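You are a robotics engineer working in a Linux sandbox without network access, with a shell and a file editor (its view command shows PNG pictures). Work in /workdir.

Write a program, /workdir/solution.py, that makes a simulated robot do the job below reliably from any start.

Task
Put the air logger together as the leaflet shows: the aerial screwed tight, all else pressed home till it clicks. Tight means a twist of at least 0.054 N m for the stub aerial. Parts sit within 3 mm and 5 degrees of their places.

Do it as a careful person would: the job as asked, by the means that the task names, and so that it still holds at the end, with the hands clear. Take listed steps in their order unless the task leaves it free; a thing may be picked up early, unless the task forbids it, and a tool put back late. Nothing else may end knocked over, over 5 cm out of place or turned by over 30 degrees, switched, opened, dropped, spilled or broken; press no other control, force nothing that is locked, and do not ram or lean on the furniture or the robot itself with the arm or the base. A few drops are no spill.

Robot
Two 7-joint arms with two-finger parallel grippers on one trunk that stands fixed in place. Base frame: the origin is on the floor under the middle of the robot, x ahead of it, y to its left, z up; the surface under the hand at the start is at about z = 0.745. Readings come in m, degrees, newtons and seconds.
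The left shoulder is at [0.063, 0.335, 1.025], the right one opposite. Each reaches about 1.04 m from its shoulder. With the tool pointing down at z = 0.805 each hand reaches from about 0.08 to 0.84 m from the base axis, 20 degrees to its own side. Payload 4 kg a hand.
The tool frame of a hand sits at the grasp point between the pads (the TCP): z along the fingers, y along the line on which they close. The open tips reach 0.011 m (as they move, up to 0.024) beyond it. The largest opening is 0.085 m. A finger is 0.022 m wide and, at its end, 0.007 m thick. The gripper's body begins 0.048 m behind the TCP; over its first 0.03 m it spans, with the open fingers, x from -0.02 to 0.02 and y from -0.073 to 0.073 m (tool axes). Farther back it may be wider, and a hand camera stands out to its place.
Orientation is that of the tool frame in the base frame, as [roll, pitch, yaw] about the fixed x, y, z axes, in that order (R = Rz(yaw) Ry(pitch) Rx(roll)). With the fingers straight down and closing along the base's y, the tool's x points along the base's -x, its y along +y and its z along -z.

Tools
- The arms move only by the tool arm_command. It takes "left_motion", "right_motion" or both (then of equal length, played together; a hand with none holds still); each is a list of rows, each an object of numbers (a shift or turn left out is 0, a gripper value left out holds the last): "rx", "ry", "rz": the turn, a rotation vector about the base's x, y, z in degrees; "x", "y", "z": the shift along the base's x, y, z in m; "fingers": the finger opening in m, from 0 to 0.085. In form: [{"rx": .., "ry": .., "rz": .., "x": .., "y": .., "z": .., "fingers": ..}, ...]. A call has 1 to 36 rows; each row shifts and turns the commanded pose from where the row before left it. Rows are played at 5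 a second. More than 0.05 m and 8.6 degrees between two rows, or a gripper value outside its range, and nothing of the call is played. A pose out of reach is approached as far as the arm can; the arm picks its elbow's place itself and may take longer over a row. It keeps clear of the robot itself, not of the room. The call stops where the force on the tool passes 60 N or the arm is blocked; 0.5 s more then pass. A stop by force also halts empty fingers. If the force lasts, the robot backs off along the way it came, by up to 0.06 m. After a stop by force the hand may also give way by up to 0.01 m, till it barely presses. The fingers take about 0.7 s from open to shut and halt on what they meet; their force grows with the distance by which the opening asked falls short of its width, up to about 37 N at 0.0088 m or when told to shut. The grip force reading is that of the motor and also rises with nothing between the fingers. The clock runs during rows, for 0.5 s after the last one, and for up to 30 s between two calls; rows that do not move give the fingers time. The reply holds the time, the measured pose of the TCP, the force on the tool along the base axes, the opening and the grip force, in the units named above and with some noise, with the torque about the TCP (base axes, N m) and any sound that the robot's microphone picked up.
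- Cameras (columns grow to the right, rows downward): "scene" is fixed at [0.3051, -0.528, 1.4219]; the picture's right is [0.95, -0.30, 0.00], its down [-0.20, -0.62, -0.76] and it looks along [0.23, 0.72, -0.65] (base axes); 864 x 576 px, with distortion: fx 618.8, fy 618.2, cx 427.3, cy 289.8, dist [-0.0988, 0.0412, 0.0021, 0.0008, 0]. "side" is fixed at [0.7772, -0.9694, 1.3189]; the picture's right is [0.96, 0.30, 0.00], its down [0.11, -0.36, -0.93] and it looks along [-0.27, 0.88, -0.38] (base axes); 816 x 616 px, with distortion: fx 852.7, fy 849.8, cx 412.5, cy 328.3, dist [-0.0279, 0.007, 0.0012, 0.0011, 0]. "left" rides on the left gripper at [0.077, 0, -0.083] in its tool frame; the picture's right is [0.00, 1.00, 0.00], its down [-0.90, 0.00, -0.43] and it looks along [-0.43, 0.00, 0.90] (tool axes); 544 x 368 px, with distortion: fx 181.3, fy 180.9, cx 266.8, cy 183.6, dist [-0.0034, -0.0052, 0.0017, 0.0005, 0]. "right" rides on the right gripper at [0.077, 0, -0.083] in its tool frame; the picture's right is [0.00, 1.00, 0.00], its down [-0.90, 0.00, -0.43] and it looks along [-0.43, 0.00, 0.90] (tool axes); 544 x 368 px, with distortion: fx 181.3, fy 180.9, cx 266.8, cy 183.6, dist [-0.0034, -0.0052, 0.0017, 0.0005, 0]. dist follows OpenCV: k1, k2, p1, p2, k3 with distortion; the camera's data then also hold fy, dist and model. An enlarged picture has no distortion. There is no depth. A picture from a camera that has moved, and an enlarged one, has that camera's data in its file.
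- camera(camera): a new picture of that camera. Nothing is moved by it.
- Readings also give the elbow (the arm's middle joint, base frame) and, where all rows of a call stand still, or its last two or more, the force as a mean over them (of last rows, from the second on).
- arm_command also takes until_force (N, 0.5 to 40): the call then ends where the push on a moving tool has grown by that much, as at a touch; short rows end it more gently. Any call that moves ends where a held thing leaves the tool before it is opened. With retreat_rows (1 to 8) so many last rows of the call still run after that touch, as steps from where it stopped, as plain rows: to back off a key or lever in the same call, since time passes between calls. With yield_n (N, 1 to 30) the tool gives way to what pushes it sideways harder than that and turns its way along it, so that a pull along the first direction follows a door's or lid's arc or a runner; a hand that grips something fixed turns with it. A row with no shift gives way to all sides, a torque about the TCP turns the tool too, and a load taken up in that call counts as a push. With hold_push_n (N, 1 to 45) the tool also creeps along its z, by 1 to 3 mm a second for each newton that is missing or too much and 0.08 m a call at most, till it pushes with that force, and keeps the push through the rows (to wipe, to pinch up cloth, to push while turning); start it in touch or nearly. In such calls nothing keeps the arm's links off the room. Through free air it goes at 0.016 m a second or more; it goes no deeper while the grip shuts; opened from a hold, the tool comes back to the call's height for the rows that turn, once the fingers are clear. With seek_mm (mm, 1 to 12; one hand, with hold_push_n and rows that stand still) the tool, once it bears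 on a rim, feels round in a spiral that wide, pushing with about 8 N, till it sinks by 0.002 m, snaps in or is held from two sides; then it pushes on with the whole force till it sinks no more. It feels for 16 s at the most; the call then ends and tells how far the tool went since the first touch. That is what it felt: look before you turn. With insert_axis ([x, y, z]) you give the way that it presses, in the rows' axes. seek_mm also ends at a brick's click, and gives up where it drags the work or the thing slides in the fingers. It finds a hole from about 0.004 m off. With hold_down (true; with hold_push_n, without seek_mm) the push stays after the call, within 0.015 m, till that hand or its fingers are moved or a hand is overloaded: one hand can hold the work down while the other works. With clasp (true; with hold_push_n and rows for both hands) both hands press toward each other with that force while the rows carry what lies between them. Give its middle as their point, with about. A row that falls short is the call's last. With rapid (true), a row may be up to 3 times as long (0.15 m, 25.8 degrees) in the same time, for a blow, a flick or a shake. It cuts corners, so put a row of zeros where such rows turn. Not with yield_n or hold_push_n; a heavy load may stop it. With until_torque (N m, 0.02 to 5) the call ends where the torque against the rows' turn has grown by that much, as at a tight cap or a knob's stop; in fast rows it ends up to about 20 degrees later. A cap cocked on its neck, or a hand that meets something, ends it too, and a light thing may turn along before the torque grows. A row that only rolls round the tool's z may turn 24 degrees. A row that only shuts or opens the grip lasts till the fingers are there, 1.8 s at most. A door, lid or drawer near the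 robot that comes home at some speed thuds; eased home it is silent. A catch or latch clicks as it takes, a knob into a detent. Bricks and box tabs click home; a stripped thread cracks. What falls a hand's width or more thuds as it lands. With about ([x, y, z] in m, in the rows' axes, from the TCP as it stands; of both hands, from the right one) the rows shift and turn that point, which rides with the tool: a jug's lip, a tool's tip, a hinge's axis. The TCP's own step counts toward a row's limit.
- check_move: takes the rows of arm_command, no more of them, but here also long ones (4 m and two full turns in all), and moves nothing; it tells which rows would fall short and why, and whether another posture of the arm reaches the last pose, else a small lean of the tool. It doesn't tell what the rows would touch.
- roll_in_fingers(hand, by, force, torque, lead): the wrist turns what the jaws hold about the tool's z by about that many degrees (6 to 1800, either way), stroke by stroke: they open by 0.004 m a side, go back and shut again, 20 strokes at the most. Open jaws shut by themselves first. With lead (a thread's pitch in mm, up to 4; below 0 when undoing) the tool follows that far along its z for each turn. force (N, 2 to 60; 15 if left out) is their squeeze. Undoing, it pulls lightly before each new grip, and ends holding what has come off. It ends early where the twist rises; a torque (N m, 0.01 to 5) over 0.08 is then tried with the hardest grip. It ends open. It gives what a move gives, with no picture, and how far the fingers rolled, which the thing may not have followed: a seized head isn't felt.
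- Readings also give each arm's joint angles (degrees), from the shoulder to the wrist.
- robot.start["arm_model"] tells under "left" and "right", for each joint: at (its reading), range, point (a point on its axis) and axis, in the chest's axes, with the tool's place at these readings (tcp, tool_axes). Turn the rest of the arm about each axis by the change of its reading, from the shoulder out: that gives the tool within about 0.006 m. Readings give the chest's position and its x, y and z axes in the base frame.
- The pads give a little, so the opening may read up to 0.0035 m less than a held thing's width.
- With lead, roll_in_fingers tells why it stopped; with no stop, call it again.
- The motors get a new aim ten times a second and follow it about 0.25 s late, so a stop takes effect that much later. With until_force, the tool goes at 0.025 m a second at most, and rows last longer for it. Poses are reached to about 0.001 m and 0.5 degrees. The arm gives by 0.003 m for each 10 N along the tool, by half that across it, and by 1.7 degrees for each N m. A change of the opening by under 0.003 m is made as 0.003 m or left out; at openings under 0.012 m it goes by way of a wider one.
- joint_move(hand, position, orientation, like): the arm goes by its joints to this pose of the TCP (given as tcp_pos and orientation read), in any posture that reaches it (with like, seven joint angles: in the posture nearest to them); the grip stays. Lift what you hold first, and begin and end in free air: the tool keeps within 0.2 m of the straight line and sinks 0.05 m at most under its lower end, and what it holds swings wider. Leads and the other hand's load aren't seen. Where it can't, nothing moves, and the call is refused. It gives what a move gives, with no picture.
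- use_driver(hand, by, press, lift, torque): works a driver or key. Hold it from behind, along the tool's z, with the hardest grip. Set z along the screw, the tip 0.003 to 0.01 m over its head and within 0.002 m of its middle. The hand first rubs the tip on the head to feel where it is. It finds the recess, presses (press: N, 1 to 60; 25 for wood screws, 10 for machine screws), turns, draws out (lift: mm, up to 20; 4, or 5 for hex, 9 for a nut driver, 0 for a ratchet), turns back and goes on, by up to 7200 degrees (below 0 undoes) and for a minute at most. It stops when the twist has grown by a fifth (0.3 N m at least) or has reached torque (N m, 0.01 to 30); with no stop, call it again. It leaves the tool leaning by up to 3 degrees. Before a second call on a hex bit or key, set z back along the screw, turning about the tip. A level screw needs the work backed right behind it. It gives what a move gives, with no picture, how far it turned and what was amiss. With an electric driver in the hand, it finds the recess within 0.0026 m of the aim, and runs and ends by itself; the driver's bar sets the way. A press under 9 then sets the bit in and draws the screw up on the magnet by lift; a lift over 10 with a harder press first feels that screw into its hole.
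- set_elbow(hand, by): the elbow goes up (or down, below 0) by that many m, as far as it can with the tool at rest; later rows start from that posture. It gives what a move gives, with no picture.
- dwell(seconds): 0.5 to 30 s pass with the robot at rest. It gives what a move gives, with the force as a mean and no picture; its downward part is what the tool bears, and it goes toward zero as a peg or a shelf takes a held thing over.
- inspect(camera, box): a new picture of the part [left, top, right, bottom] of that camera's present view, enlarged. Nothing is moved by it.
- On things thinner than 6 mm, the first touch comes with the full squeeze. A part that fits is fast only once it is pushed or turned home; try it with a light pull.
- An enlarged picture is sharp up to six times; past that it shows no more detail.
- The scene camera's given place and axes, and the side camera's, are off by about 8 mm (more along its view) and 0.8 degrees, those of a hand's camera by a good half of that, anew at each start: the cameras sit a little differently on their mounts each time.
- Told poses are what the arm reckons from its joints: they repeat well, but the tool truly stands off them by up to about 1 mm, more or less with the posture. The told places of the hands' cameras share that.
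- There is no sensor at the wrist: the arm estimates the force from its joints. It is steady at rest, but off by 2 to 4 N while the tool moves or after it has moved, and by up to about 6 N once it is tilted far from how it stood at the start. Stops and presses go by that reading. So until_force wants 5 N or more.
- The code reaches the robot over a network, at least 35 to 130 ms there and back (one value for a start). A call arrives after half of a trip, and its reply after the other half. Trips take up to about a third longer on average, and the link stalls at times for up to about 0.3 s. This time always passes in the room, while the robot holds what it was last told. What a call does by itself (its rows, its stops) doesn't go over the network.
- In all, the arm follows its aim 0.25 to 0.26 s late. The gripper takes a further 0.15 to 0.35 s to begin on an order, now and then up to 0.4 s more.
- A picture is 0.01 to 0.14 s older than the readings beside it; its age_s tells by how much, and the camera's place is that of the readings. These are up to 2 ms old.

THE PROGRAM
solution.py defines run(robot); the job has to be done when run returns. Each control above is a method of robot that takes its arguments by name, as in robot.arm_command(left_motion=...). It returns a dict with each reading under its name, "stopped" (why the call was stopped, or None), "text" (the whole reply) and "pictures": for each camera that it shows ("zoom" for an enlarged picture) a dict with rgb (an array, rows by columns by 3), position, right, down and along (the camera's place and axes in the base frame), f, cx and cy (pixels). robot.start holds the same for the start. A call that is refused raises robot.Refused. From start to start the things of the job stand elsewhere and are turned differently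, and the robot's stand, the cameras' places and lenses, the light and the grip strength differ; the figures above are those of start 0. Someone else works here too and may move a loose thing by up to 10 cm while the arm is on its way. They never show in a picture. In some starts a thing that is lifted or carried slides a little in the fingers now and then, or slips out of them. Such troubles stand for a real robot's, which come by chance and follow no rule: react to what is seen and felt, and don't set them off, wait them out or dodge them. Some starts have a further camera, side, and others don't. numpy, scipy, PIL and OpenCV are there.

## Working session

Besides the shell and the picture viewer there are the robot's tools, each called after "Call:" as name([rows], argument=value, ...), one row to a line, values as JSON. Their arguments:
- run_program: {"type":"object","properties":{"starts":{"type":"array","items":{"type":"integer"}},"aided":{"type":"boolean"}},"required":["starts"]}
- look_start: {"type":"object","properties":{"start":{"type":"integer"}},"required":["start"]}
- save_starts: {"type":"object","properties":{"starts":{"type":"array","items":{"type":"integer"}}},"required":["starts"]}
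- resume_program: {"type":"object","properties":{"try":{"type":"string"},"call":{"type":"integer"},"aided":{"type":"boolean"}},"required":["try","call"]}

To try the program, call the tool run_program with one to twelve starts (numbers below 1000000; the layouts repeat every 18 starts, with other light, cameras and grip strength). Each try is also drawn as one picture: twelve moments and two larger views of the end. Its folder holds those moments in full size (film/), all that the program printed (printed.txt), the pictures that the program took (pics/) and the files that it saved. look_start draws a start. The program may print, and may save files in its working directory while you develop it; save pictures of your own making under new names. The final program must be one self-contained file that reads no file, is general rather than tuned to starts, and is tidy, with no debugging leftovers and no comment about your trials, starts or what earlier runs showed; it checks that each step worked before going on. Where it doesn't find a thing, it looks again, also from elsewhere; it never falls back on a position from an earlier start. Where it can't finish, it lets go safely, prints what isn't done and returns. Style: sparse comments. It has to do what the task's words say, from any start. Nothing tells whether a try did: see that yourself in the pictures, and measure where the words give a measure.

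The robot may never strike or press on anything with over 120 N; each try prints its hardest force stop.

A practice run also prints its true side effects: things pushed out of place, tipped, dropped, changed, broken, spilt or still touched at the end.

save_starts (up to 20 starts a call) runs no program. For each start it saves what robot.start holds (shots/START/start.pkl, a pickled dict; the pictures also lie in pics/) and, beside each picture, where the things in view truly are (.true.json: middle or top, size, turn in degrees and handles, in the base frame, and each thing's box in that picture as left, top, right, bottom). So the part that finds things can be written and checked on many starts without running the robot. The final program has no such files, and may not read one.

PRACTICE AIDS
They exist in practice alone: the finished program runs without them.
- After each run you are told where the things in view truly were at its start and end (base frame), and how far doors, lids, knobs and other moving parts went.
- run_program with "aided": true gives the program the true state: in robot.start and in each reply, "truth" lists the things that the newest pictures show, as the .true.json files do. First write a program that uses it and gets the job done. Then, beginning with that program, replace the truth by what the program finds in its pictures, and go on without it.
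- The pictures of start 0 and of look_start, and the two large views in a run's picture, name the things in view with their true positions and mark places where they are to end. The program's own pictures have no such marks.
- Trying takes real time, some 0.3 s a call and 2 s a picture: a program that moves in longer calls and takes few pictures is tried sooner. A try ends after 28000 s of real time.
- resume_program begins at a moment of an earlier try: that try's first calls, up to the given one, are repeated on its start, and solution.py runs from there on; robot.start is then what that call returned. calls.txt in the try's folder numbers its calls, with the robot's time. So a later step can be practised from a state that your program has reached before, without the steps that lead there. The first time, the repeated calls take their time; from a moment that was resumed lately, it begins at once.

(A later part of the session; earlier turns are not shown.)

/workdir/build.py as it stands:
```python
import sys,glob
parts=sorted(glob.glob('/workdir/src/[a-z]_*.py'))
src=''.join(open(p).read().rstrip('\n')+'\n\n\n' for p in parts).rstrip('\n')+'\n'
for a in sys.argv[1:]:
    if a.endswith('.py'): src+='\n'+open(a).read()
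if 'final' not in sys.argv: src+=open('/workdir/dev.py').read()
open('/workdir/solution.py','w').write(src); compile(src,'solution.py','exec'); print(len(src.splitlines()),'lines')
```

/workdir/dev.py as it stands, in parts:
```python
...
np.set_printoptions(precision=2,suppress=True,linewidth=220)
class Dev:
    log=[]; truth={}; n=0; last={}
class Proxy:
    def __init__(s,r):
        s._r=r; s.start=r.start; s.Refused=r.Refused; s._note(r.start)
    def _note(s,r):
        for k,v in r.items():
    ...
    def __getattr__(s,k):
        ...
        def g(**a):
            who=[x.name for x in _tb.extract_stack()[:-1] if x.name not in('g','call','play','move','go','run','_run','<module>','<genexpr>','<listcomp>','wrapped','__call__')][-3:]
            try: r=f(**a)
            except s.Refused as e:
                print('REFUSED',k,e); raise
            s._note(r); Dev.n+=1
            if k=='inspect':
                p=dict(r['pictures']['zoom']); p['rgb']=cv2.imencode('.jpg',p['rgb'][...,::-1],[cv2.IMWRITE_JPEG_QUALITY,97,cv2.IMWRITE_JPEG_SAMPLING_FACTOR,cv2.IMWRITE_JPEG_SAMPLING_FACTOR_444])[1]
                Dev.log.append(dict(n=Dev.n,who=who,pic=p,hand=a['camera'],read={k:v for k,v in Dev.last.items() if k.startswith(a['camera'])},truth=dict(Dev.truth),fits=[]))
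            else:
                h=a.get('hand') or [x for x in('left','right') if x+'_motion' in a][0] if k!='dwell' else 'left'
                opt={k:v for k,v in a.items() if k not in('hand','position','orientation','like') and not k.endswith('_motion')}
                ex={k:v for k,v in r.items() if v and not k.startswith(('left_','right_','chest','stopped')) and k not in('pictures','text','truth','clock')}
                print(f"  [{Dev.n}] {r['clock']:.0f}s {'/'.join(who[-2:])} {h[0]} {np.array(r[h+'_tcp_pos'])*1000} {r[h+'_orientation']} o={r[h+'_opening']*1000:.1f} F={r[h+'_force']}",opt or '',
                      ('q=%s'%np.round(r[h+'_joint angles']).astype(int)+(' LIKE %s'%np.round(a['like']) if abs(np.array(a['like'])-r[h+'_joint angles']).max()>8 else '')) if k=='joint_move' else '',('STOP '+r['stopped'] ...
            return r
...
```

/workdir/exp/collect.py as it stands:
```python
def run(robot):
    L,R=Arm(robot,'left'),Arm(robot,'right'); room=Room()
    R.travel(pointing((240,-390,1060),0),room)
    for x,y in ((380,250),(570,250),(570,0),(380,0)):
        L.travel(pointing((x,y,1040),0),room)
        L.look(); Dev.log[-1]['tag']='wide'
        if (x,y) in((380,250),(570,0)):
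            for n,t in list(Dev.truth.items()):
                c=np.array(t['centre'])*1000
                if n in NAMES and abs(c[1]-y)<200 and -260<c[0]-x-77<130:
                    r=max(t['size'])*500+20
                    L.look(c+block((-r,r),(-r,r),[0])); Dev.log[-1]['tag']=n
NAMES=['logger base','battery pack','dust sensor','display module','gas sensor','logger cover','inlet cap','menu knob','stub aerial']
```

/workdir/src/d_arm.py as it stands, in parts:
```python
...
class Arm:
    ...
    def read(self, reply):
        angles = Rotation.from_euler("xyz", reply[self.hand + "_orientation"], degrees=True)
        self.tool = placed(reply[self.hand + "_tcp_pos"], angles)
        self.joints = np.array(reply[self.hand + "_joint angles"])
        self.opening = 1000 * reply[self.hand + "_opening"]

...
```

Call:
run_program(starts=[1,2,3,4,5,6,7,8,9,10,11,12], aided=true)

```text
start 1: the program ran to its end; ended at 21 s after 17 calls; force stops 0; side effects: none; picture: runs/009_start1/film.png
truly, at the start (base frame, m): logger base middle [0.43, 0.078, 0.768], turned 90.0 degrees; battery pack middle [0.525, 0.015, 0.753], turned 81.0 degrees; dust sensor middle [0.369, 0.373, 0.753], turned -59.0 degrees; display module middle [0.486, 0.284, 0.757], turned -75.0 degrees; gas sensor middle [0.417, 0.283, 0.754], turned -120.0 degrees; logger cover middle [0.292, 0.1, 0.759], turned 6.0 degrees; inlet cap middle [0.3, -0.07, 0.753], turned -20.0 degrees; menu knob middle [0.286, -0.019, 0.753], turned 177.0 degrees; stub aerial middle [0.564, -0.05, 0.79], turned 111.0 degrees; aerial holder middle [0.564, -0.05, 0.752], turned -69.0 degrees
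truly, at the end (base frame, m): logger base middle [0.43, 0.078, 0.768], turned 90.0 degrees; battery pack middle [0.525, 0.015, 0.753], turned 81.0 degrees; dust sensor middle [0.369, 0.373, 0.753], turned -59.0 degrees; display module middle [0.486, 0.284, 0.757], turned -75.0 degrees; gas sensor middle [0.417, 0.283, 0.754], turned -120.0 degrees; logger cover middle [0.292, 0.1, 0.759], turned 6.0 degrees; inlet cap middle [0.3, -0.07, 0.753], turned -20.0 degrees; menu knob middle [0.286, -0.019, 0.753], turned 177.0 degrees; stub aerial middle [0.564, -0.05, 0.79], turned 111.0 degrees; steel thumb nut middle [0.445, -0.458, 0.849], turned -90.0 degrees; fan guard middle [0.445, -0.5, 0.839], turned -90.0 degrees; dust filter middle [0.445, -0.5, 0.831], turned -90.0 degrees; steel thumb nut middle [0.445, -0.542, 0.849], turned -90.0 degrees; fan shroud middle [0.445, -0.5, 0.822], turned -90.0 degrees; new fan middle [0.445, -0.5, 0.807], turned -90.0 degrees; aerial holder middle [0.564, -0.05, 0.752], turned -69.0 degrees
  [1] 6s _run_code/travel r [ 240.2 -389.7 1060.5] [-179.9, -0.3, 0.0] o=85.2 F=[1.2, 0.4, 0.8]  q=[-46 -17 -18 117  -6  80  30]  
  [2] 13s _run_code/travel l [ 380.   249.6 1039.7] [-179.8, 0.1, -0.2] o=85.2 F=[-1.1, 0.4, -0.4]  q=[-142   -6 -149  103   -3   73   -6] LIKE [-148.   -4. -160.  104.   -1.   72.  -12.]  
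  [9] 16s _run_code/travel l [ 570.3  250.5 1039.5] [180.0, 0.2, 0.3] o=85.2 F=[-0.4, -1.5, 0.5]  q=[-158  -31 -151   68  -14   84    4] LIKE [-160.  -29. -160.   69.  -10.   83.   -1.]  
  [11] 18s _run_code/travel l [ 570.2   -0.1 1039.5] [-179.9, 0.2, 0.0] o=85.2 F=[0.7, 0.0, 0.7]  q=[-140  -46 -152   40  -20   97  -22]  
  [16] 21s _run_code/travel l [ 380.2    0.3 1040.3] [-179.8, -0.2, 0.1] o=85.2 F=[0.9, 0.3, 0.4]  q=[-118  -23 -151   80  -11   79  -33] LIKE [-121.  -22. -160.   82.   -7.   78.  -39.]  
real 28 cpu 0 pictures 12

start 2: the program ran to its end; ended at 23 s after 20 calls; force stops 0; side effects: none; picture: runs/009_start2/film.png
truly, at the start (base frame, m): logger base middle [0.614, 0.249, 0.768], turned 84.0 degrees; battery pack middle [0.403, 0.361, 0.753], turned -115.0 degrees; dust sensor middle [0.471, 0.423, 0.753], turned 71.0 degrees; display module middle [0.546, 0.096, 0.757], turned -138.0 degrees; gas sensor middle [0.46, 0.074, 0.754], turned 53.0 degrees; logger cover middle [0.424, 0.232, 0.759], turned -169.0 degrees; inlet cap middle [0.508, -0.008, 0.753], turned -168.0 degrees; menu knob middle [0.445, 0.126, 0.753], turned -166.0 degrees; stub aerial middle [0.578, -0.01, 0.79], turned 59.0 degrees; aerial holder middle [0.578, -0.01, 0.752], turned -121.0 degrees; air logger leaflet middle [0.803, 0.13, 0.878], turned -96.0 degrees; steel thumb nut middle [0.495, -0.458, 0.849], turned -90.0 degrees; fan guard middle [0.495, -0.5, 0.839], turned -90.0 degrees; dust filter middle [0.495, -0.5, 0.831], turned -90.0 degrees
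truly, at the end (base frame, m): logger base middle [0.614, 0.249, 0.768], turned 84.0 degrees; battery pack middle [0.403, 0.361, 0.753], turned -115.0 degrees; dust sensor middle [0.471, 0.423, 0.753], turned 71.0 degrees; display module middle [0.546, 0.096, 0.757], turned -138.0 degrees; gas sensor middle [0.46, 0.074, 0.754], turned 53.0 degrees; logger cover middle [0.424, 0.232, 0.759], turned -169.0 degrees; inlet cap middle [0.508, -0.008, 0.753], turned -168.0 degrees; menu knob middle [0.445, 0.126, 0.753], turned -166.0 degrees; stub aerial middle [0.578, -0.01, 0.79], turned 59.0 degrees; aerial holder middle [0.578, -0.01, 0.752], turned -121.0 degrees; dust filter middle [0.495, -0.5, 0.831], turned -90.0 degrees; fan shroud middle [0.495, -0.5, 0.822], turned -90.0 degrees; new fan middle [0.495, -0.5, 0.807], turned -90.0 degrees; file server middle [0.495, -0.5, 0.797], turned -90.0 degrees; clogged fan middle [0.385, -0.67, 0.755], turned -90.0 degrees
  [1] 7s _run_code/travel r [ 239.9 -390.2 1060.3] [179.9, 0.0, 0.0] o=85.2 F=[-0.5, -0.1, 0.6]  q=[-26 -16  -5 117  -1  79  22]  
  [2] 14s _run_code/travel l [ 379.9  250.  1039.5] [179.9, 0.2, 0.2] o=85.2 F=[1.2, -1.1, 0.4]  q=[ 38   4  26 104  -2  73 -11]  
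  [10] 17s _run_code/travel l [ 570.7  249.9 1039.6] [-179.8, 0.1, 0.2] o=85.2 F=[-2.1, -1.3, -0.2]  q=[20 30 19 69 -9 83 -2]  
  [12] 20s _run_code/travel l [ 570.3   -0.8 1039.4] [-179.9, 0.0, 0.2] o=85.2 F=[-2.5, 1.1, -0.9]  q=[ 40  45  21  42 -14  95 -26]  
  [19] 22s _run_code/travel l [ 379.6    0.4 1040.3] [179.9, -0.1, 0.1] o=85.2 F=[0.3, -1.0, -0.2]  q=[ 59  21  19  82  -7  78 -39]  
real 24 cpu 1 pictures 15

start 3: the program ran to its end; ended at 24 s after 17 calls; force stops 0; side effects: none; picture: runs/009_start3/film.png
truly, at the start (base frame, m): logger base middle [0.499, 0.123, 0.768], turned -33.0 degrees; battery pack middle [0.382, 0.335, 0.753], turned -29.0 degrees; dust sensor middle [0.333, 0.111, 0.753], turned -174.0 degrees; display module middle [0.336, 0.031, 0.757], turned -113.0 degrees; gas sensor middle [0.374, 0.232, 0.754], turned 40.0 degrees; logger cover middle [0.349, -0.101, 0.759], turned 81.0 degrees; inlet cap middle [0.53, 0.249, 0.753], turned -75.0 degrees; menu knob middle [0.52, -0.152, 0.753], turned 147.0 degrees; stub aerial middle [0.558, -0.076, 0.79], turned 92.0 degrees; aerial holder middle [0.558, -0.076, 0.752], turned -88.0 degrees; air logger leaflet middle [0.757, 0.23, 0.878], turned -101.0 degrees
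truly, at the end (base frame, m): logger base middle [0.499, 0.123, 0.768], turned -33.0 degrees; battery pack middle [0.382, 0.335, 0.753], turned -29.0 degrees; dust sensor middle [0.333, 0.111, 0.753], turned -174.0 degrees; display module middle [0.336, 0.031, 0.757], turned -113.0 degrees; gas sensor middle [0.374, 0.232, 0.754], turned 40.0 degrees; logger cover middle [0.349, -0.101, 0.759], turned 81.0 degrees; inlet cap middle [0.53, 0.249, 0.753], turned -75.0 degrees; menu knob middle [0.52, -0.152, 0.753], turned 147.0 degrees; stub aerial middle [0.558, -0.076, 0.79], turned 92.0 degrees; steel thumb nut middle [0.495, -0.458, 0.849], turned -90.0 degrees; aerial holder middle [0.558, -0.076, 0.752], turned -88.0 degrees; fan guard middle [0.495, -0.5, 0.839], turned -90.0 degrees; dust filter middle [0.495, -0.5, 0.831], turned -90.0 degrees; steel thumb nut middle [0.495, -0.542, 0.849], turned -90.0 degrees; fan shroud middle [0.495, -0.5, 0.822], turned -90.0 degrees; file server middle [0.495, -0.5, 0.797], turned -90.0 degrees
  [1] 6s _run_code/travel r [ 239.5 -390.4 1060.3] [179.9, 0.2, 0.1] o=85.2 F=[0.5, 0.3, 0.0]  q=[-46 -17 -18 117  -5  80  29]  
  [2] 16s _run_code/travel l [ 380.1  249.8 1039.6] [180.0, 0.0, 0.1] o=85.2 F=[1.4, 0.9, -1.4]  q=[ 27   4  14 104  -1  72 -13]  
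  [9] 18s _run_code/travel l [ 570.5  250.1 1039.8] [180.0, 0.2, 0.3] o=85.2 F=[1.2, 1.8, -1.1]  q=[19 30 18 69 -9 83 -2]  
  [11] 21s _run_code/travel l [ 570.1   -0.5 1040.2] [-179.8, 0.1, -0.1] o=85.2 F=[1.8, 2.2, -0.6]  q=[ 40  45  21  41 -14  96 -26]  
  [16] 24s _run_code/travel l [ 379.3    0.3 1040.1] [179.8, 0.1, 0.0] o=85.2 F=[0.8, 2.0, -1.3]  q=[ 59  21  19  82  -7  78 -39]  
real 25 cpu 0 pictures 12

start 4: the program ran to its end; ended at 24 s after 19 calls; force stops 0; side effects: none; picture: runs/009_start4/film.png
truly, at the start (base frame, m): logger base middle [0.613, -0.099, 0.768], turned -86.0 degrees; battery pack middle [0.394, 0.379, 0.753], turned 48.0 degrees; dust sensor middle [0.379, 0.168, 0.753], turned -98.0 degrees; display module middle [0.451, 0.031, 0.757], turned -163.0 degrees; gas sensor middle [0.5, 0.106, 0.754], turned -26.0 degrees; logger cover middle [0.532, 0.223, 0.759], turned -173.0 degrees; inlet cap middle [0.544, 0.019, 0.753], turned -171.0 degrees; menu knob middle [0.346, 0.092, 0.753], turned -109.0 degrees; stub aerial middle [0.495, -0.093, 0.79], turned 78.0 degrees; steel thumb nut middle [0.495, -0.458, 0.849], turned -90.0 degrees; fan guard middle [0.495, -0.5, 0.839], turned -90.0 degrees; dust filter middle [0.495, -0.5, 0.831], turned -90.0 degrees; fan shroud middle [0.495, -0.5, 0.822], turned -90.0 degrees; aerial holder middle [0.495, -0.093, 0.752], turned -102.0 degrees; steel thumb nut middle [0.495, -0.542, 0.849], turned -90.0 degrees; file server middle [0.495, -0.5, 0.797], turned -90.0 degrees
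truly, at the end (base frame, m): logger base middle [0.613, -0.099, 0.768], turned -86.0 degrees; battery pack middle [0.394, 0.379, 0.753], turned 48.0 degrees; dust sensor middle [0.379, 0.168, 0.753], turned -98.0 degrees; display module middle [0.451, 0.031, 0.757], turned -163.0 degrees; gas sensor middle [0.5, 0.106, 0.754], turned -26.0 degrees; logger cover middle [0.532, 0.223, 0.759], turned -173.0 degrees; inlet cap middle [0.544, 0.019, 0.753], turned -171.0 degrees; menu knob middle [0.346, 0.092, 0.753], turned -109.0 degrees; stub aerial middle [0.495, -0.093, 0.79], turned 78.0 degrees; aerial holder middle [0.495, -0.093, 0.752], turned -102.0 degrees; dust filter middle [0.495, -0.5, 0.831], turned -90.0 degrees; fan shroud middle [0.495, -0.5, 0.822], turned -90.0 degrees; file server middle [0.495, -0.5, 0.797], turned -90.0 degrees; clogged fan middle [0.385, -0.67, 0.755], turned -90.0 degrees
  [1] 6s _run_code/travel r [ 240.3 -390.2 1060.1] [180.0, 0.0, 0.0] o=85.3 F=[-0.2, 0.8, -2.1]  q=[-48 -17 -19 117  -6  80  30]  
  [2] 15s _run_code/travel l [ 380.2  249.6 1040.1] [-179.8, 0.1, 0.0] o=85.3 F=[0.4, 2.0, -1.1]  q=[ 26   4  13 104  -1  73 -13]  
  [9] 18s _run_code/travel l [ 569.9  250.1 1039.7] [-179.9, 0.2, 0.0] o=85.3 F=[-1.2, 1.3, 0.0]  q=[19 30 18 69 -9 83 -2]  
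  [11] 21s _run_code/travel l [ 569.6   -0.4 1039.8] [-179.7, 0.1, 0.0] o=85.3 F=[1.1, 2.5, -2.4]  q=[ 40  45  20  42 -14  96 -26]  
  [18] 24s _run_code/travel l [ 380.1   -0.3 1040. ] [-180.0, 0.0, 0.1] o=85.3 F=[-1.1, 1.6, -2.1]  q=[ 60  22  21  82  -8  78 -39]  
real 31 cpu 0 pictures 14

start 5: the program ran to its end; ended at 21 s after 17 calls; force stops 0; side effects: none; picture: runs/009_start5/film.png
truly, at the start (base frame, m): logger base middle [0.443, 0.163, 0.768], turned 93.0 degrees; battery pack middle [0.635, 0.242, 0.753], turned -50.0 degrees; dust sensor middle [0.544, 0.396, 0.753], turned 87.0 degrees; display module middle [0.434, 0.338, 0.757], turned -35.0 degrees; gas sensor middle [0.343, 0.314, 0.754], turned 14.0 degrees; logger cover middle [0.391, -0.131, 0.759], turned -73.0 degrees; inlet cap middle [0.625, 0.101, 0.753], turned -166.0 degrees; menu knob middle [0.358, 0.039, 0.753], turned 157.0 degrees; stub aerial middle [0.627, -0.062, 0.79], turned 77.0 degrees; aerial holder middle [0.627, -0.062, 0.752], turned -103.0 degrees
truly, at the end (base frame, m): logger base middle [0.443, 0.163, 0.768], turned 93.0 degrees; battery pack middle [0.635, 0.242, 0.753], turned -50.0 degrees; dust sensor middle [0.544, 0.396, 0.753], turned 87.0 degrees; display module middle [0.434, 0.338, 0.757], turned -35.0 degrees; gas sensor middle [0.343, 0.314, 0.754], turned 14.0 degrees; logger cover middle [0.391, -0.131, 0.759], turned -73.0 degrees; inlet cap middle [0.625, 0.101, 0.753], turned -166.0 degrees; menu knob middle [0.358, 0.039, 0.753], turned 157.0 degrees; stub aerial middle [0.627, -0.062, 0.79], turned 77.0 degrees; steel thumb nut middle [0.495, -0.458, 0.849], turned -90.0 degrees; fan guard middle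 [0.495, -0.5, 0.839], turned -90.0 degrees; dust filter middle [0.495, -0.5, 0.831], turned -90.0 degrees; steel thumb nut middle [0.495, -0.542, 0.849], turned -90.0 degrees; fan shroud middle [0.495, -0.5, 0.822], turned -90.0 degrees; new fan middle [0.495, -0.5, 0.807], turned -90.0 degrees; aerial holder middle [0.627, -0.062, 0.752], turned -103.0 degrees
  [1] 6s _run_code/travel r [ 239.6 -390.3 1060.4] [-179.9, -0.2, 0.0] o=85.1 F=[1.0, 0.7, 0.6]  q=[-46 -17 -18 117  -6  80  30]  
  [2] 12s _run_code/travel l [ 380.2  249.5 1040.3] [-179.9, 0.1, 0.1] o=85.1 F=[-0.5, 0.4, 0.4]  q=[-139   -6 -146  102   -3   73   -6] LIKE [-148.   -4. -160.  104.   -1.   72.  -12.]  
  [8] 15s _run_code/travel l [ 569.9  250.4 1040. ] [-179.8, -0.1, 0.0] o=85.1 F=[-0.5, -0.5, 1.3]  q=[-158  -31 -151   68  -14   84    5] LIKE [-160.  -30. -160.   69.  -10.   83.   -1.]  
  [10] 18s _run_code/travel l [ 570.     0.1 1040.5] [-180.0, 0.1, 0.1] o=85.1 F=[0.1, 0.3, 0.1]  q=[-140  -46 -153   41  -19   96  -22]  
  [16] 21s _run_code/travel l [ 379.9    0.2 1040.3] [-179.9, 0.0, 0.3] o=85.1 F=[-0.8, -1.0, -0.2]  q=[-117  -23 -150   80  -12   79  -33] LIKE [-121.  -22. -160.   82.   -7.   78.  -39.]  
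real 26 cpu 0 pictures 12

start 6: the program ran to its end; ended at 24 s after 20 calls; force stops 0; side effects: none; picture: runs/009_start6/film.png
truly, at the start (base frame, m): logger base middle [0.569, 0.143, 0.768], turned -91.0 degrees; battery pack middle [0.598, 0.335, 0.753], turned -161.0 degrees; dust sensor middle [0.503, 0.277, 0.753], turned 68.0 degrees; display module middle [0.457, 0.159, 0.757], turned 64.0 degrees; gas sensor middle [0.473, 0.082, 0.754], turned -50.0 degrees; logger cover middle [0.444, -0.13, 0.759], turned -127.0 degrees; inlet cap middle [0.604, -0.15, 0.753], turned -99.0 degrees; menu knob middle [0.665, 0.126, 0.753], turned 31.0 degrees; stub aerial middle [0.637, -0.04, 0.79], turned 57.0 degrees; aerial holder middle [0.637, -0.04, 0.752], turned -123.0 degrees; steel thumb nut middle [0.595, -0.458, 0.849], turned -90.0 degrees
truly, at the end (base frame, m): logger base middle [0.569, 0.143, 0.768], turned -91.0 degrees; battery pack middle [0.598, 0.335, 0.753], turned -161.0 degrees; dust sensor middle [0.503, 0.277, 0.753], turned 68.0 degrees; display module middle [0.457, 0.159, 0.757], turned 64.0 degrees; gas sensor middle [0.473, 0.082, 0.754], turned -50.0 degrees; logger cover middle [0.444, -0.13, 0.759], turned -127.0 degrees; inlet cap middle [0.604, -0.15, 0.753], turned -99.0 degrees; menu knob middle [0.665, 0.126, 0.753], turned 31.0 degrees; stub aerial middle [0.637, -0.04, 0.79], turned 57.0 degrees; aerial holder middle [0.637, -0.04, 0.752], turned -123.0 degrees
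  [1] 6s _run_code/travel r [ 239.9 -390.2 1060.2] [179.8, 0.1, -0.1] o=85.1 F=[2.7, 1.4, 1.0]  q=[-45 -17 -18 117  -5  80  29]  
  [2] 16s _run_code/travel l [ 379.5  250.2 1040. ] [-180.0, 0.2, -0.2] o=85.1 F=[-0.5, -0.6, 0.7]  q=[ 34   4  22 104  -2  73 -12]  
  [8] 18s _run_code/travel l [ 570.3  250.  1039.9] [179.9, 0.0, 0.1] o=85.1 F=[0.1, -0.2, 0.6]  q=[ 20  30  20  69 -10  83  -2]  
  [10] 20s _run_code/travel l [ 570.4   -0.5 1039.1] [180.0, 0.0, -0.2] o=85.1 F=[0.1, -0.8, -0.1]  q=[ 39  45  19  42 -13  95 -26]  
  [19] 24s _run_code/travel l [ 379.3    0.3 1040.1] [-179.9, -0.2, 0.2] o=85.1 F=[0.4, -0.5, 0.7]  q=[ 60  21  20  82  -7  78 -39]  
real 26 cpu 1 pictures 15

start 7: the program ran to its end; ended at 25 s after 19 calls; force stops 0; side effects: none; picture: runs/009_start7/film.png
truly, at the start (base frame, m): logger base middle [0.631, 0.363, 0.768], turned -26.0 degrees; battery pack middle [0.464, 0.212, 0.753], turned -90.0 degrees; dust sensor middle [0.462, 0.321, 0.753], turned 21.0 degrees; display module middle [0.561, 0.202, 0.757], turned 155.0 degrees; gas sensor middle [0.577, 0.102, 0.754], turned -82.0 degrees; logger cover middle [0.724, 0.168, 0.759], turned 99.0 degrees; inlet cap middle [0.514, 0.078, 0.753], turned 7.0 degrees; menu knob middle [0.709, -0.022, 0.753], turned 24.0 degrees; stub aerial middle [0.586, -0.112, 0.79], turned 67.0 degrees; steel thumb nut middle [0.595, -0.542, 0.849], turned -90.0 degrees; fan guard middle [0.595, -0.5, 0.839], turned -90.0 degrees; steel thumb nut middle [0.595, -0.458, 0.849], turned -90.0 degrees; dust filter middle [0.595, -0.5, 0.831], turned -90.0 degrees; fan shroud middle [0.595, -0.5, 0.822], turned -90.0 degrees; new fan middle [0.595, -0.5, 0.807], turned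 -90.0 degrees; file server middle [0.595, -0.5, 0.797], turned -90.0 degrees
truly, at the end (base frame, m): logger base middle [0.631, 0.363, 0.768], turned -26.0 degrees; battery pack middle [0.464, 0.212, 0.753], turned -90.0 degrees; dust sensor middle [0.462, 0.321, 0.753], turned 21.0 degrees; display module middle [0.561, 0.202, 0.757], turned 155.0 degrees; gas sensor middle [0.577, 0.102, 0.754], turned -82.0 degrees; logger cover middle [0.724, 0.168, 0.759], turned 99.0 degrees; inlet cap middle [0.514, 0.078, 0.753], turned 7.0 degrees; menu knob middle [0.709, -0.022, 0.753], turned 24.0 degrees; stub aerial middle [0.586, -0.112, 0.79], turned 67.0 degrees; aerial holder middle [0.586, -0.112, 0.752], turned -113.0 degrees; steel thumb nut middle [0.595, -0.458, 0.849], turned -90.0 degrees; fan guard middle [0.595, -0.5, 0.839], turned -90.0 degrees; dust filter middle [0.595, -0.5, 0.831], turned -90.0 degrees; steel thumb nut middle [0.595, -0.542, 0.849], turned -90.0 degrees; fan shroud middle [0.595, -0.5, 0.822], turned -90.0 degrees; new fan middle [0.595, -0.5, 0.807], turned -90.0 degrees
  [1] 9s _run_code/travel r [ 240.1 -389.9 1060.8] [-179.8, 0.0, -0.1] o=85.1 F=[-1.0, 0.7, -0.6]  q=[-24 -16  -4 117  -1  79  21]  
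  [2] 17s _run_code/travel l [ 379.3  249.8 1039.6] [180.0, 0.2, -0.2] o=85.1 F=[0.8, 0.4, -0.5]  q=[ 27   4  14 104  -1  72 -12]  
  [9] 20s _run_code/travel l [ 570.6  250.1 1039.1] [-179.9, 0.0, 0.0] o=85.1 F=[0.7, 0.2, -0.5]  q=[19 30 18 69 -9 83 -2]  
  [11] 22s _run_code/travel l [ 569.8    0.2 1040.1] [-179.8, -0.1, 0.0] o=85.1 F=[1.6, 0.3, -0.4]  q=[ 40  45  21  42 -14  95 -26]  
  [18] 25s _run_code/travel l [ 380.     0.1 1040.3] [180.0, -0.2, 0.1] o=85.1 F=[2.8, -0.8, 1.1]  q=[ 59  21  20  82  -7  78 -39]  
real 29 cpu 0 pictures 14

start 8: the program ran to its end; ended at 24 s after 19 calls; force stops 0; side effects: none; picture: runs/009_start8/film.png
truly, at the start (base frame, m): logger base middle [0.492, 0.198, 0.768], turned 162.0 degrees; battery pack middle [0.448, 0.377, 0.753], turned -142.0 degrees; dust sensor middle [0.478, 0.107, 0.753], turned -99.0 degrees; display module middle [0.669, 0.205, 0.757], turned 127.0 degrees; gas sensor middle [0.505, 0.288, 0.754], turned 131.0 degrees; logger cover middle [0.4, 0.0, 0.759], turned -96.0 degrees; inlet cap middle [0.54, 0.364, 0.753], turned -79.0 degrees; menu knob middle [0.673, 0.128, 0.753], turned -171.0 degrees; stub aerial middle [0.579, 0.012, 0.79], turned 101.0 degrees; aerial holder middle [0.579, 0.012, 0.752], turned -79.0 degrees
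truly, at the end (base frame, m): logger base middle [0.492, 0.198, 0.768], turned 162.0 degrees; battery pack middle [0.448, 0.377, 0.753], turned -142.0 degrees; dust sensor middle [0.478, 0.107, 0.753], turned -99.0 degrees; display module middle [0.669, 0.205, 0.757], turned 127.0 degrees; gas sensor middle [0.505, 0.288, 0.754], turned 131.0 degrees; logger cover middle [0.4, 0.0, 0.759], turned -96.0 degrees; inlet cap middle [0.54, 0.364, 0.753], turned -79.0 degrees; menu knob middle [0.673, 0.128, 0.753], turned -171.0 degrees; stub aerial middle [0.579, 0.012, 0.79], turned 101.0 degrees; aerial holder middle [0.579, 0.012, 0.752], turned -79.0 degrees; steel thumb nut middle [0.545, -0.408, 0.849], turned -90.0 degrees; fan guard middle [0.545, -0.45, 0.839], turned -90.0 degrees; steel thumb nut middle [0.545, -0.492, 0.849], turned -90.0 degrees; dust filter middle [0.545, -0.45, 0.831], turned -90.0 degrees; fan shroud middle [0.545, -0.45, 0.822], turned -90.0 degrees; new fan middle [0.545, -0.45, 0.807], turned -90.0 degrees
  [1] 6s _run_code/travel r [ 239.8 -389.7 1059.7] [-179.9, 0.1, 0.0] o=85.3 F=[1.6, 1.5, -0.1]  q=[-44 -17 -17 117  -5  80  29]  
  [2] 14s _run_code/travel l [ 380.2  250.1 1039.9] [-179.9, 0.1, 0.1] o=85.3 F=[0.1, 1.6, 0.0]  q=[ 28   4  15 104  -1  73 -13]  
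  [9] 18s _run_code/travel l [ 570.4  250.4 1040.1] [-179.9, 0.1, 0.1] o=85.3 F=[-0.7, 0.5, 0.2]  q=[19 30 19 69 -9 83 -2]  
  [11] 20s _run_code/travel l [ 569.9    0.1 1039.9] [-179.9, 0.0, 0.2] o=85.3 F=[0.7, 1.5, -0.5]  q=[ 40  45  21  42 -14  95 -26]  
  [18] 23s _run_code/travel l [ 379.6    0.5 1040. ] [179.9, -0.2, 0.3] o=85.3 F=[1.1, -0.4, -0.9]  q=[ 59  21  20  82  -7  78 -39]  
real 29 cpu 0 pictures 14

start 9: the program ran to its end; ended at 23 s after 18 calls; force stops 0; side effects: none; picture: runs/009_start9/film.png
truly, at the start (base frame, m): logger base middle [0.47, 0.114, 0.768], turned -86.0 degrees; battery pack middle [0.451, 0.278, 0.753], turned 96.0 degrees; dust sensor middle [0.34, 0.192, 0.753], turned 43.0 degrees; display module middle [0.293, -0.018, 0.757], turned -81.0 degrees; gas sensor middle [0.503, 0.398, 0.754], turned 138.0 degrees; logger cover middle [0.376, 0.017, 0.759], turned 82.0 degrees; inlet cap middle [0.35, 0.28, 0.753], turned -81.0 degrees; menu knob middle [0.396, 0.151, 0.753], turned 98.0 degrees; stub aerial middle [0.494, -0.064, 0.79], turned 103.0 degrees; aerial holder middle [0.494, -0.064, 0.752], turned -77.0 degrees; air logger leaflet middle [0.729, 0.023, 0.878], turned -88.0 degrees
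truly, at the end (base frame, m): logger base middle [0.47, 0.114, 0.768], turned -86.0 degrees; battery pack middle [0.451, 0.278, 0.753], turned 96.0 degrees; dust sensor middle [0.34, 0.192, 0.753], turned 43.0 degrees; display module middle [0.293, -0.018, 0.757], turned -81.0 degrees; gas sensor middle [0.503, 0.398, 0.754], turned 138.0 degrees; logger cover middle [0.376, 0.017, 0.759], turned 82.0 degrees; inlet cap middle [0.35, 0.28, 0.753], turned -81.0 degrees; menu knob middle [0.396, 0.151, 0.753], turned 98.0 degrees; stub aerial middle [0.494, -0.064, 0.79], turned 103.0 degrees; aerial holder middle [0.494, -0.064, 0.752], turned -77.0 degrees; steel thumb nut middle [0.495, -0.458, 0.849], turned -90.0 degrees; fan guard middle [0.495, -0.5, 0.839], turned -90.0 degrees; dust filter middle [0.495, -0.5, 0.831], turned -90.0 degrees; steel thumb nut middle [0.495, -0.542, 0.849], turned -90.0 degrees; fan shroud middle [0.495, -0.5, 0.822], turned -90.0 degrees; new fan middle [0.495, -0.5, 0.807], turned -90.0 degrees
  [1] 6s _run_code/travel r [ 239.7 -390.3 1060.6] [179.9, 0.0, -0.2] o=85.3 F=[0.4, 0.2, 0.4]  q=[-46 -17 -18 117  -5  80  30]  
  [2] 14s _run_code/travel l [ 380.1  249.7 1039.8] [-179.8, 0.0, 0.3] o=85.3 F=[0.1, 0.0, -0.5]  q=[ 36   4  24 104  -1  72 -12]  
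  [10] 16s _run_code/travel l [ 570.3  250.1 1039.4] [-179.8, 0.0, 0.2] o=85.3 F=[0.0, 0.4, 1.0]  q=[ 20  30  20  69 -10  83  -2]  
  [12] 19s _run_code/travel l [ 569.9    0.6 1040.8] [-180.0, -0.1, 0.2] o=85.3 F=[-0.5, -1.6, -0.5]  q=[ 40  44  20  42 -14  95 -26]  
  [17] 23s _run_code/travel l [ 380.9   -0.1 1040.4] [180.0, -0.2, -0.1] o=85.3 F=[0.7, -0.5, -0.1]  q=[ 60  22  22  82  -8  78 -38]  
real 24 cpu 1 pictures 13

start 10: the program ran to its end; ended at 21 s after 18 calls; force stops 0; side effects: none; picture: runs/009_start10/film.png
truly, at the start (base frame, m): logger base middle [0.532, 0.219, 0.768], turned 88.0 degrees; battery pack middle [0.419, 0.296, 0.753], turned -80.0 degrees; dust sensor middle [0.571, 0.376, 0.753], turned 40.0 degrees; display module middle [0.638, 0.299, 0.757], turned -121.0 degrees; gas sensor middle [0.359, 0.269, 0.754], turned 52.0 degrees; logger cover middle [0.353, 0.067, 0.759], turned -96.0 degrees; inlet cap middle [0.465, 0.106, 0.753], turned 64.0 degrees; menu knob middle [0.503, 0.031, 0.753], turned 160.0 degrees; stub aerial middle [0.593, -0.001, 0.79], turned 106.0 degrees; aerial holder middle [0.593, -0.001, 0.752], turned -74.0 degrees
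truly, at the end (base frame, m): logger base middle [0.532, 0.219, 0.768], turned 88.0 degrees; battery pack middle [0.419, 0.296, 0.753], turned -80.0 degrees; dust sensor middle [0.571, 0.376, 0.753], turned 40.0 degrees; display module middle [0.638, 0.299, 0.757], turned -121.0 degrees; gas sensor middle [0.359, 0.269, 0.754], turned 52.0 degrees; logger cover middle [0.353, 0.067, 0.759], turned -96.0 degrees; inlet cap middle [0.465, 0.106, 0.753], turned 64.0 degrees; menu knob middle [0.503, 0.031, 0.753], turned 160.0 degrees; stub aerial middle [0.593, -0.001, 0.79], turned 106.0 degrees; steel thumb nut middle [0.495, -0.458, 0.849], turned -90.0 degrees; fan guard middle [0.495, -0.5, 0.839], turned -90.0 degrees; dust filter middle [0.495, -0.5, 0.831], turned -90.0 degrees; aerial holder middle [0.593, -0.001, 0.752], turned -74.0 degrees; fan shroud middle [0.495, -0.5, 0.822], turned -90.0 degrees; file server middle [0.495, -0.5, 0.797], turned -90.0 degrees; clogged fan middle [0.385, -0.67, 0.755], turned -90.0 degrees
  [1] 6s _run_code/travel r [ 240.  -390.2 1059.7] [179.7, -0.1, 0.1] o=85.1 F=[0.2, 1.0, 0.2]  q=[-46 -17 -18 117  -5  80  30]  
  [2] 12s _run_code/travel l [ 379.9  249.3 1040.2] [-180.0, 0.2, 0.0] o=85.1 F=[0.1, -0.2, 0.6]  q=[-138   -6 -144  102   -4   73   -6] LIKE [-148.   -4. -160.  104.   -1.   72.  -12.]  
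  [10] 16s _run_code/travel l [ 570.   250.  1040.1] [-180.0, 0.3, 0.0] o=85.1 F=[-1.3, -0.4, 0.7]  q=[-158  -32 -151   68  -15   85    5] LIKE [-160.  -30. -160.   69.  -10.   83.   -1.]  
  [12] 18s _run_code/travel l [ 570.4   -0.1 1039.8] [-179.8, 0.0, 0.1] o=85.1 F=[1.3, 0.2, -0.3]  q=[-140  -46 -153   41  -19   97  -22]  
  [17] 21s _run_code/travel l [ 380.1    0.4 1040.8] [-180.0, -0.1, 0.1] o=85.1 F=[0.4, -0.8, -0.2]  q=[-118  -23 -150   80  -11   79  -33] LIKE [-121.  -22. -160.   82.   -7.   78.  -39.]  
real 28 cpu 0 pictures 13

start 11: the program ran to its end; ended at 25 s after 19 calls; force stops 0; side effects: none; picture: runs/009_start11/film.png
truly, at the start (base frame, m): logger base middle [0.481, 0.186, 0.768], turned -85.0 degrees; battery pack middle [0.354, 0.211, 0.753], turned -63.0 degrees; dust sensor middle [0.616, 0.096, 0.753], turned 104.0 degrees; display module middle [0.395, 0.325, 0.757], turned -72.0 degrees; gas sensor middle [0.426, 0.067, 0.754], turned 75.0 degrees; logger cover middle [0.358, -0.09, 0.759], turned 73.0 degrees; inlet cap middle [0.521, 0.043, 0.753], turned -178.0 degrees; menu knob middle [0.461, -0.139, 0.753], turned -167.0 degrees; stub aerial middle [0.502, -0.033, 0.79], turned 88.0 degrees; aerial holder middle [0.502, -0.033, 0.752], turned -92.0 degrees; steel thumb nut middle [0.495, -0.458, 0.849], turned -90.0 degrees; air logger leaflet middle [0.788, 0.208, 0.878], turned -87.0 degrees; fan guard middle [0.495, -0.5, 0.839], turned -90.0 degrees; dust filter middle [0.495, -0.5, 0.831], turned -90.0 degrees; fan shroud middle [0.495, -0.5, 0.822], turned -90.0 degrees; file server middle [0.495, -0.5, 0.797], turned -90.0 degrees
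truly, at the end (base frame, m): logger base middle [0.481, 0.186, 0.768], turned -85.0 degrees; battery pack middle [0.354, 0.211, 0.753], turned -63.0 degrees; dust sensor middle [0.616, 0.096, 0.753], turned 104.0 degrees; display module middle [0.395, 0.325, 0.757], turned -72.0 degrees; gas sensor middle [0.426, 0.067, 0.754], turned 75.0 degrees; logger cover middle [0.358, -0.09, 0.759], turned 73.0 degrees; inlet cap middle [0.521, 0.043, 0.753], turned -178.0 degrees; menu knob middle [0.461, -0.139, 0.753], turned -167.0 degrees; stub aerial middle [0.502, -0.033, 0.79], turned 88.0 degrees; aerial holder middle [0.502, -0.033, 0.752], turned -92.0 degrees; fan shroud middle [0.495, -0.5, 0.822], turned -90.0 degrees; new fan middle [0.495, -0.5, 0.807], turned -90.0 degrees; file server middle [0.495, -0.5, 0.797], turned -90.0 degrees; clogged fan middle [0.385, -0.67, 0.755], turned -90.0 degrees
  [1] 7s _run_code/travel r [ 240.1 -389.8 1060.1] [179.9, -0.1, -0.1] o=85.3 F=[2.1, -2.2, -2.2]  q=[-26 -16  -5 117  -1  79  21]  
  [2] 16s _run_code/travel l [ 379.7  249.7 1039.5] [179.9, -0.2, -0.1] o=85.3 F=[-0.8, 1.8, -0.6]  q=[ 32   4  20 104  -1  72 -12]  
  [8] 19s _run_code/travel l [ 570.9  250.1 1039.8] [180.0, 0.0, 0.3] o=85.3 F=[-0.3, 1.2, -1.8]  q=[ 20  30  20  69 -10  83  -2]  
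  [10] 21s _run_code/travel l [ 570.    -0.3 1039.8] [-179.8, 0.0, 0.0] o=85.3 F=[0.2, -0.1, -0.1]  q=[ 40  45  20  42 -14  95 -26]  
  [18] 25s _run_code/travel l [ 379.4   -0.1 1039.8] [180.0, -0.1, 0.1] o=85.3 F=[0.3, 2.0, -1.0]  q=[ 60  22  21  82  -8  78 -39]  
real 29 cpu 0 pictures 14

start 12: the program ran to its end; ended at 24 s after 20 calls; force stops 0; side effects: none; picture: runs/009_start12/film.png
truly, at the start (base frame, m): logger base middle [0.585, 0.335, 0.768], turned 120.0 degrees; battery pack middle [0.54, 0.057, 0.753], turned -33.0 degrees; dust sensor middle [0.407, 0.247, 0.753], turned -72.0 degrees; display module middle [0.524, 0.136, 0.757], turned 5.0 degrees; gas sensor middle [0.535, -0.042, 0.754], turned 101.0 degrees; logger cover middle [0.396, 0.067, 0.759], turned 40.0 degrees; inlet cap middle [0.308, 0.186, 0.753], turned 66.0 degrees; menu knob middle [0.383, -0.045, 0.753], turned -18.0 degrees; stub aerial middle [0.438, -0.102, 0.79], turned 96.0 degrees; aerial holder middle [0.438, -0.102, 0.752], turned -84.0 degrees; air logger leaflet middle [0.796, 0.084, 0.878], turned -94.0 degrees; steel thumb nut middle [0.495, -0.458, 0.849], turned -90.0 degrees
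truly, at the end (base frame, m): logger base middle [0.585, 0.335, 0.768], turned 120.0 degrees; battery pack middle [0.54, 0.057, 0.753], turned -33.0 degrees; dust sensor middle [0.407, 0.247, 0.753], turned -72.0 degrees; display module middle [0.524, 0.136, 0.757], turned 5.0 degrees; gas sensor middle [0.535, -0.042, 0.754], turned 101.0 degrees; logger cover middle [0.396, 0.067, 0.759], turned 40.0 degrees; inlet cap middle [0.308, 0.186, 0.753], turned 66.0 degrees; menu knob middle [0.383, -0.045, 0.753], turned -18.0 degrees; stub aerial middle [0.438, -0.102, 0.79], turned 96.0 degrees; aerial holder middle [0.438, -0.102, 0.752], turned -84.0 degrees; steel thumb nut middle [0.495, -0.458, 0.849], turned -90.0 degrees; fan guard middle [0.495, -0.5, 0.839], turned -90.0 degrees; dust filter middle [0.495, -0.5, 0.831], turned -90.0 degrees; fan shroud middle [0.495, -0.5, 0.822], turned -90.0 degrees; new fan middle [0.495, -0.5, 0.807], turned -90.0 degrees; file server middle [0.495, -0.5, 0.797], turned -90.0 degrees
  [1] 6s _run_code/travel r [ 240.2 -389.7 1060.1] [179.9, -0.2, 0.0] o=85.1 F=[1.7, -2.0, -0.4]  q=[-45 -17 -17 117  -5  80  29]  
  [2] 14s _run_code/travel l [ 380.   250.1 1040.1] [-180.0, -0.1, -0.3] o=85.1 F=[-1.9, -0.4, 0.9]  q=[ 27   4  14 104  -1  72 -12]  
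  [10] 18s _run_code/travel l [ 570.1  250.1 1040.4] [179.9, 0.1, 0.3] o=85.1 F=[-0.4, 0.8, 0.1]  q=[19 30 18 69 -9 83 -2]  
  [12] 20s _run_code/travel l [ 570.1   -0.3 1039.8] [179.9, 0.1, 0.2] o=85.1 F=[-1.1, -0.2, 0.1]  q=[ 39  45  19  42 -13  95 -27]  
  [19] 23s _run_code/travel l [ 380.    -0.2 1040.3] [179.8, 0.1, -0.2] o=85.1 F=[0.5, -0.9, 0.7]  q=[ 59  22  20  82  -8  78 -39]  
real 27 cpu 1 pictures 15
```

```bash
cd /workdir && python - <<'EOF'
s=open('dev.py').read()
s=s.replace("class Dev:\n    log=[]; truth={}; n=0; last={}\n","""class Dev:
    log=[]; truth={}; n=0; last={}; out=open('trace.txt','w'); notes=[]
_print=print
def trace(*a): _print(*a,file=Dev.out,flush=True)
def print(*a): _print(*a); trace('PRINT',*a)
""")
s=s.replace('''                print(f"  [{Dev.n}]''','''                trace(f"  [{Dev.n}]''')
s=s.replace("'run','_run',","'run','_run','_run_code',")
open('dev.py','w').write(s)
EOF
python build.py exp/collect.py
```

```text
778 lines
```

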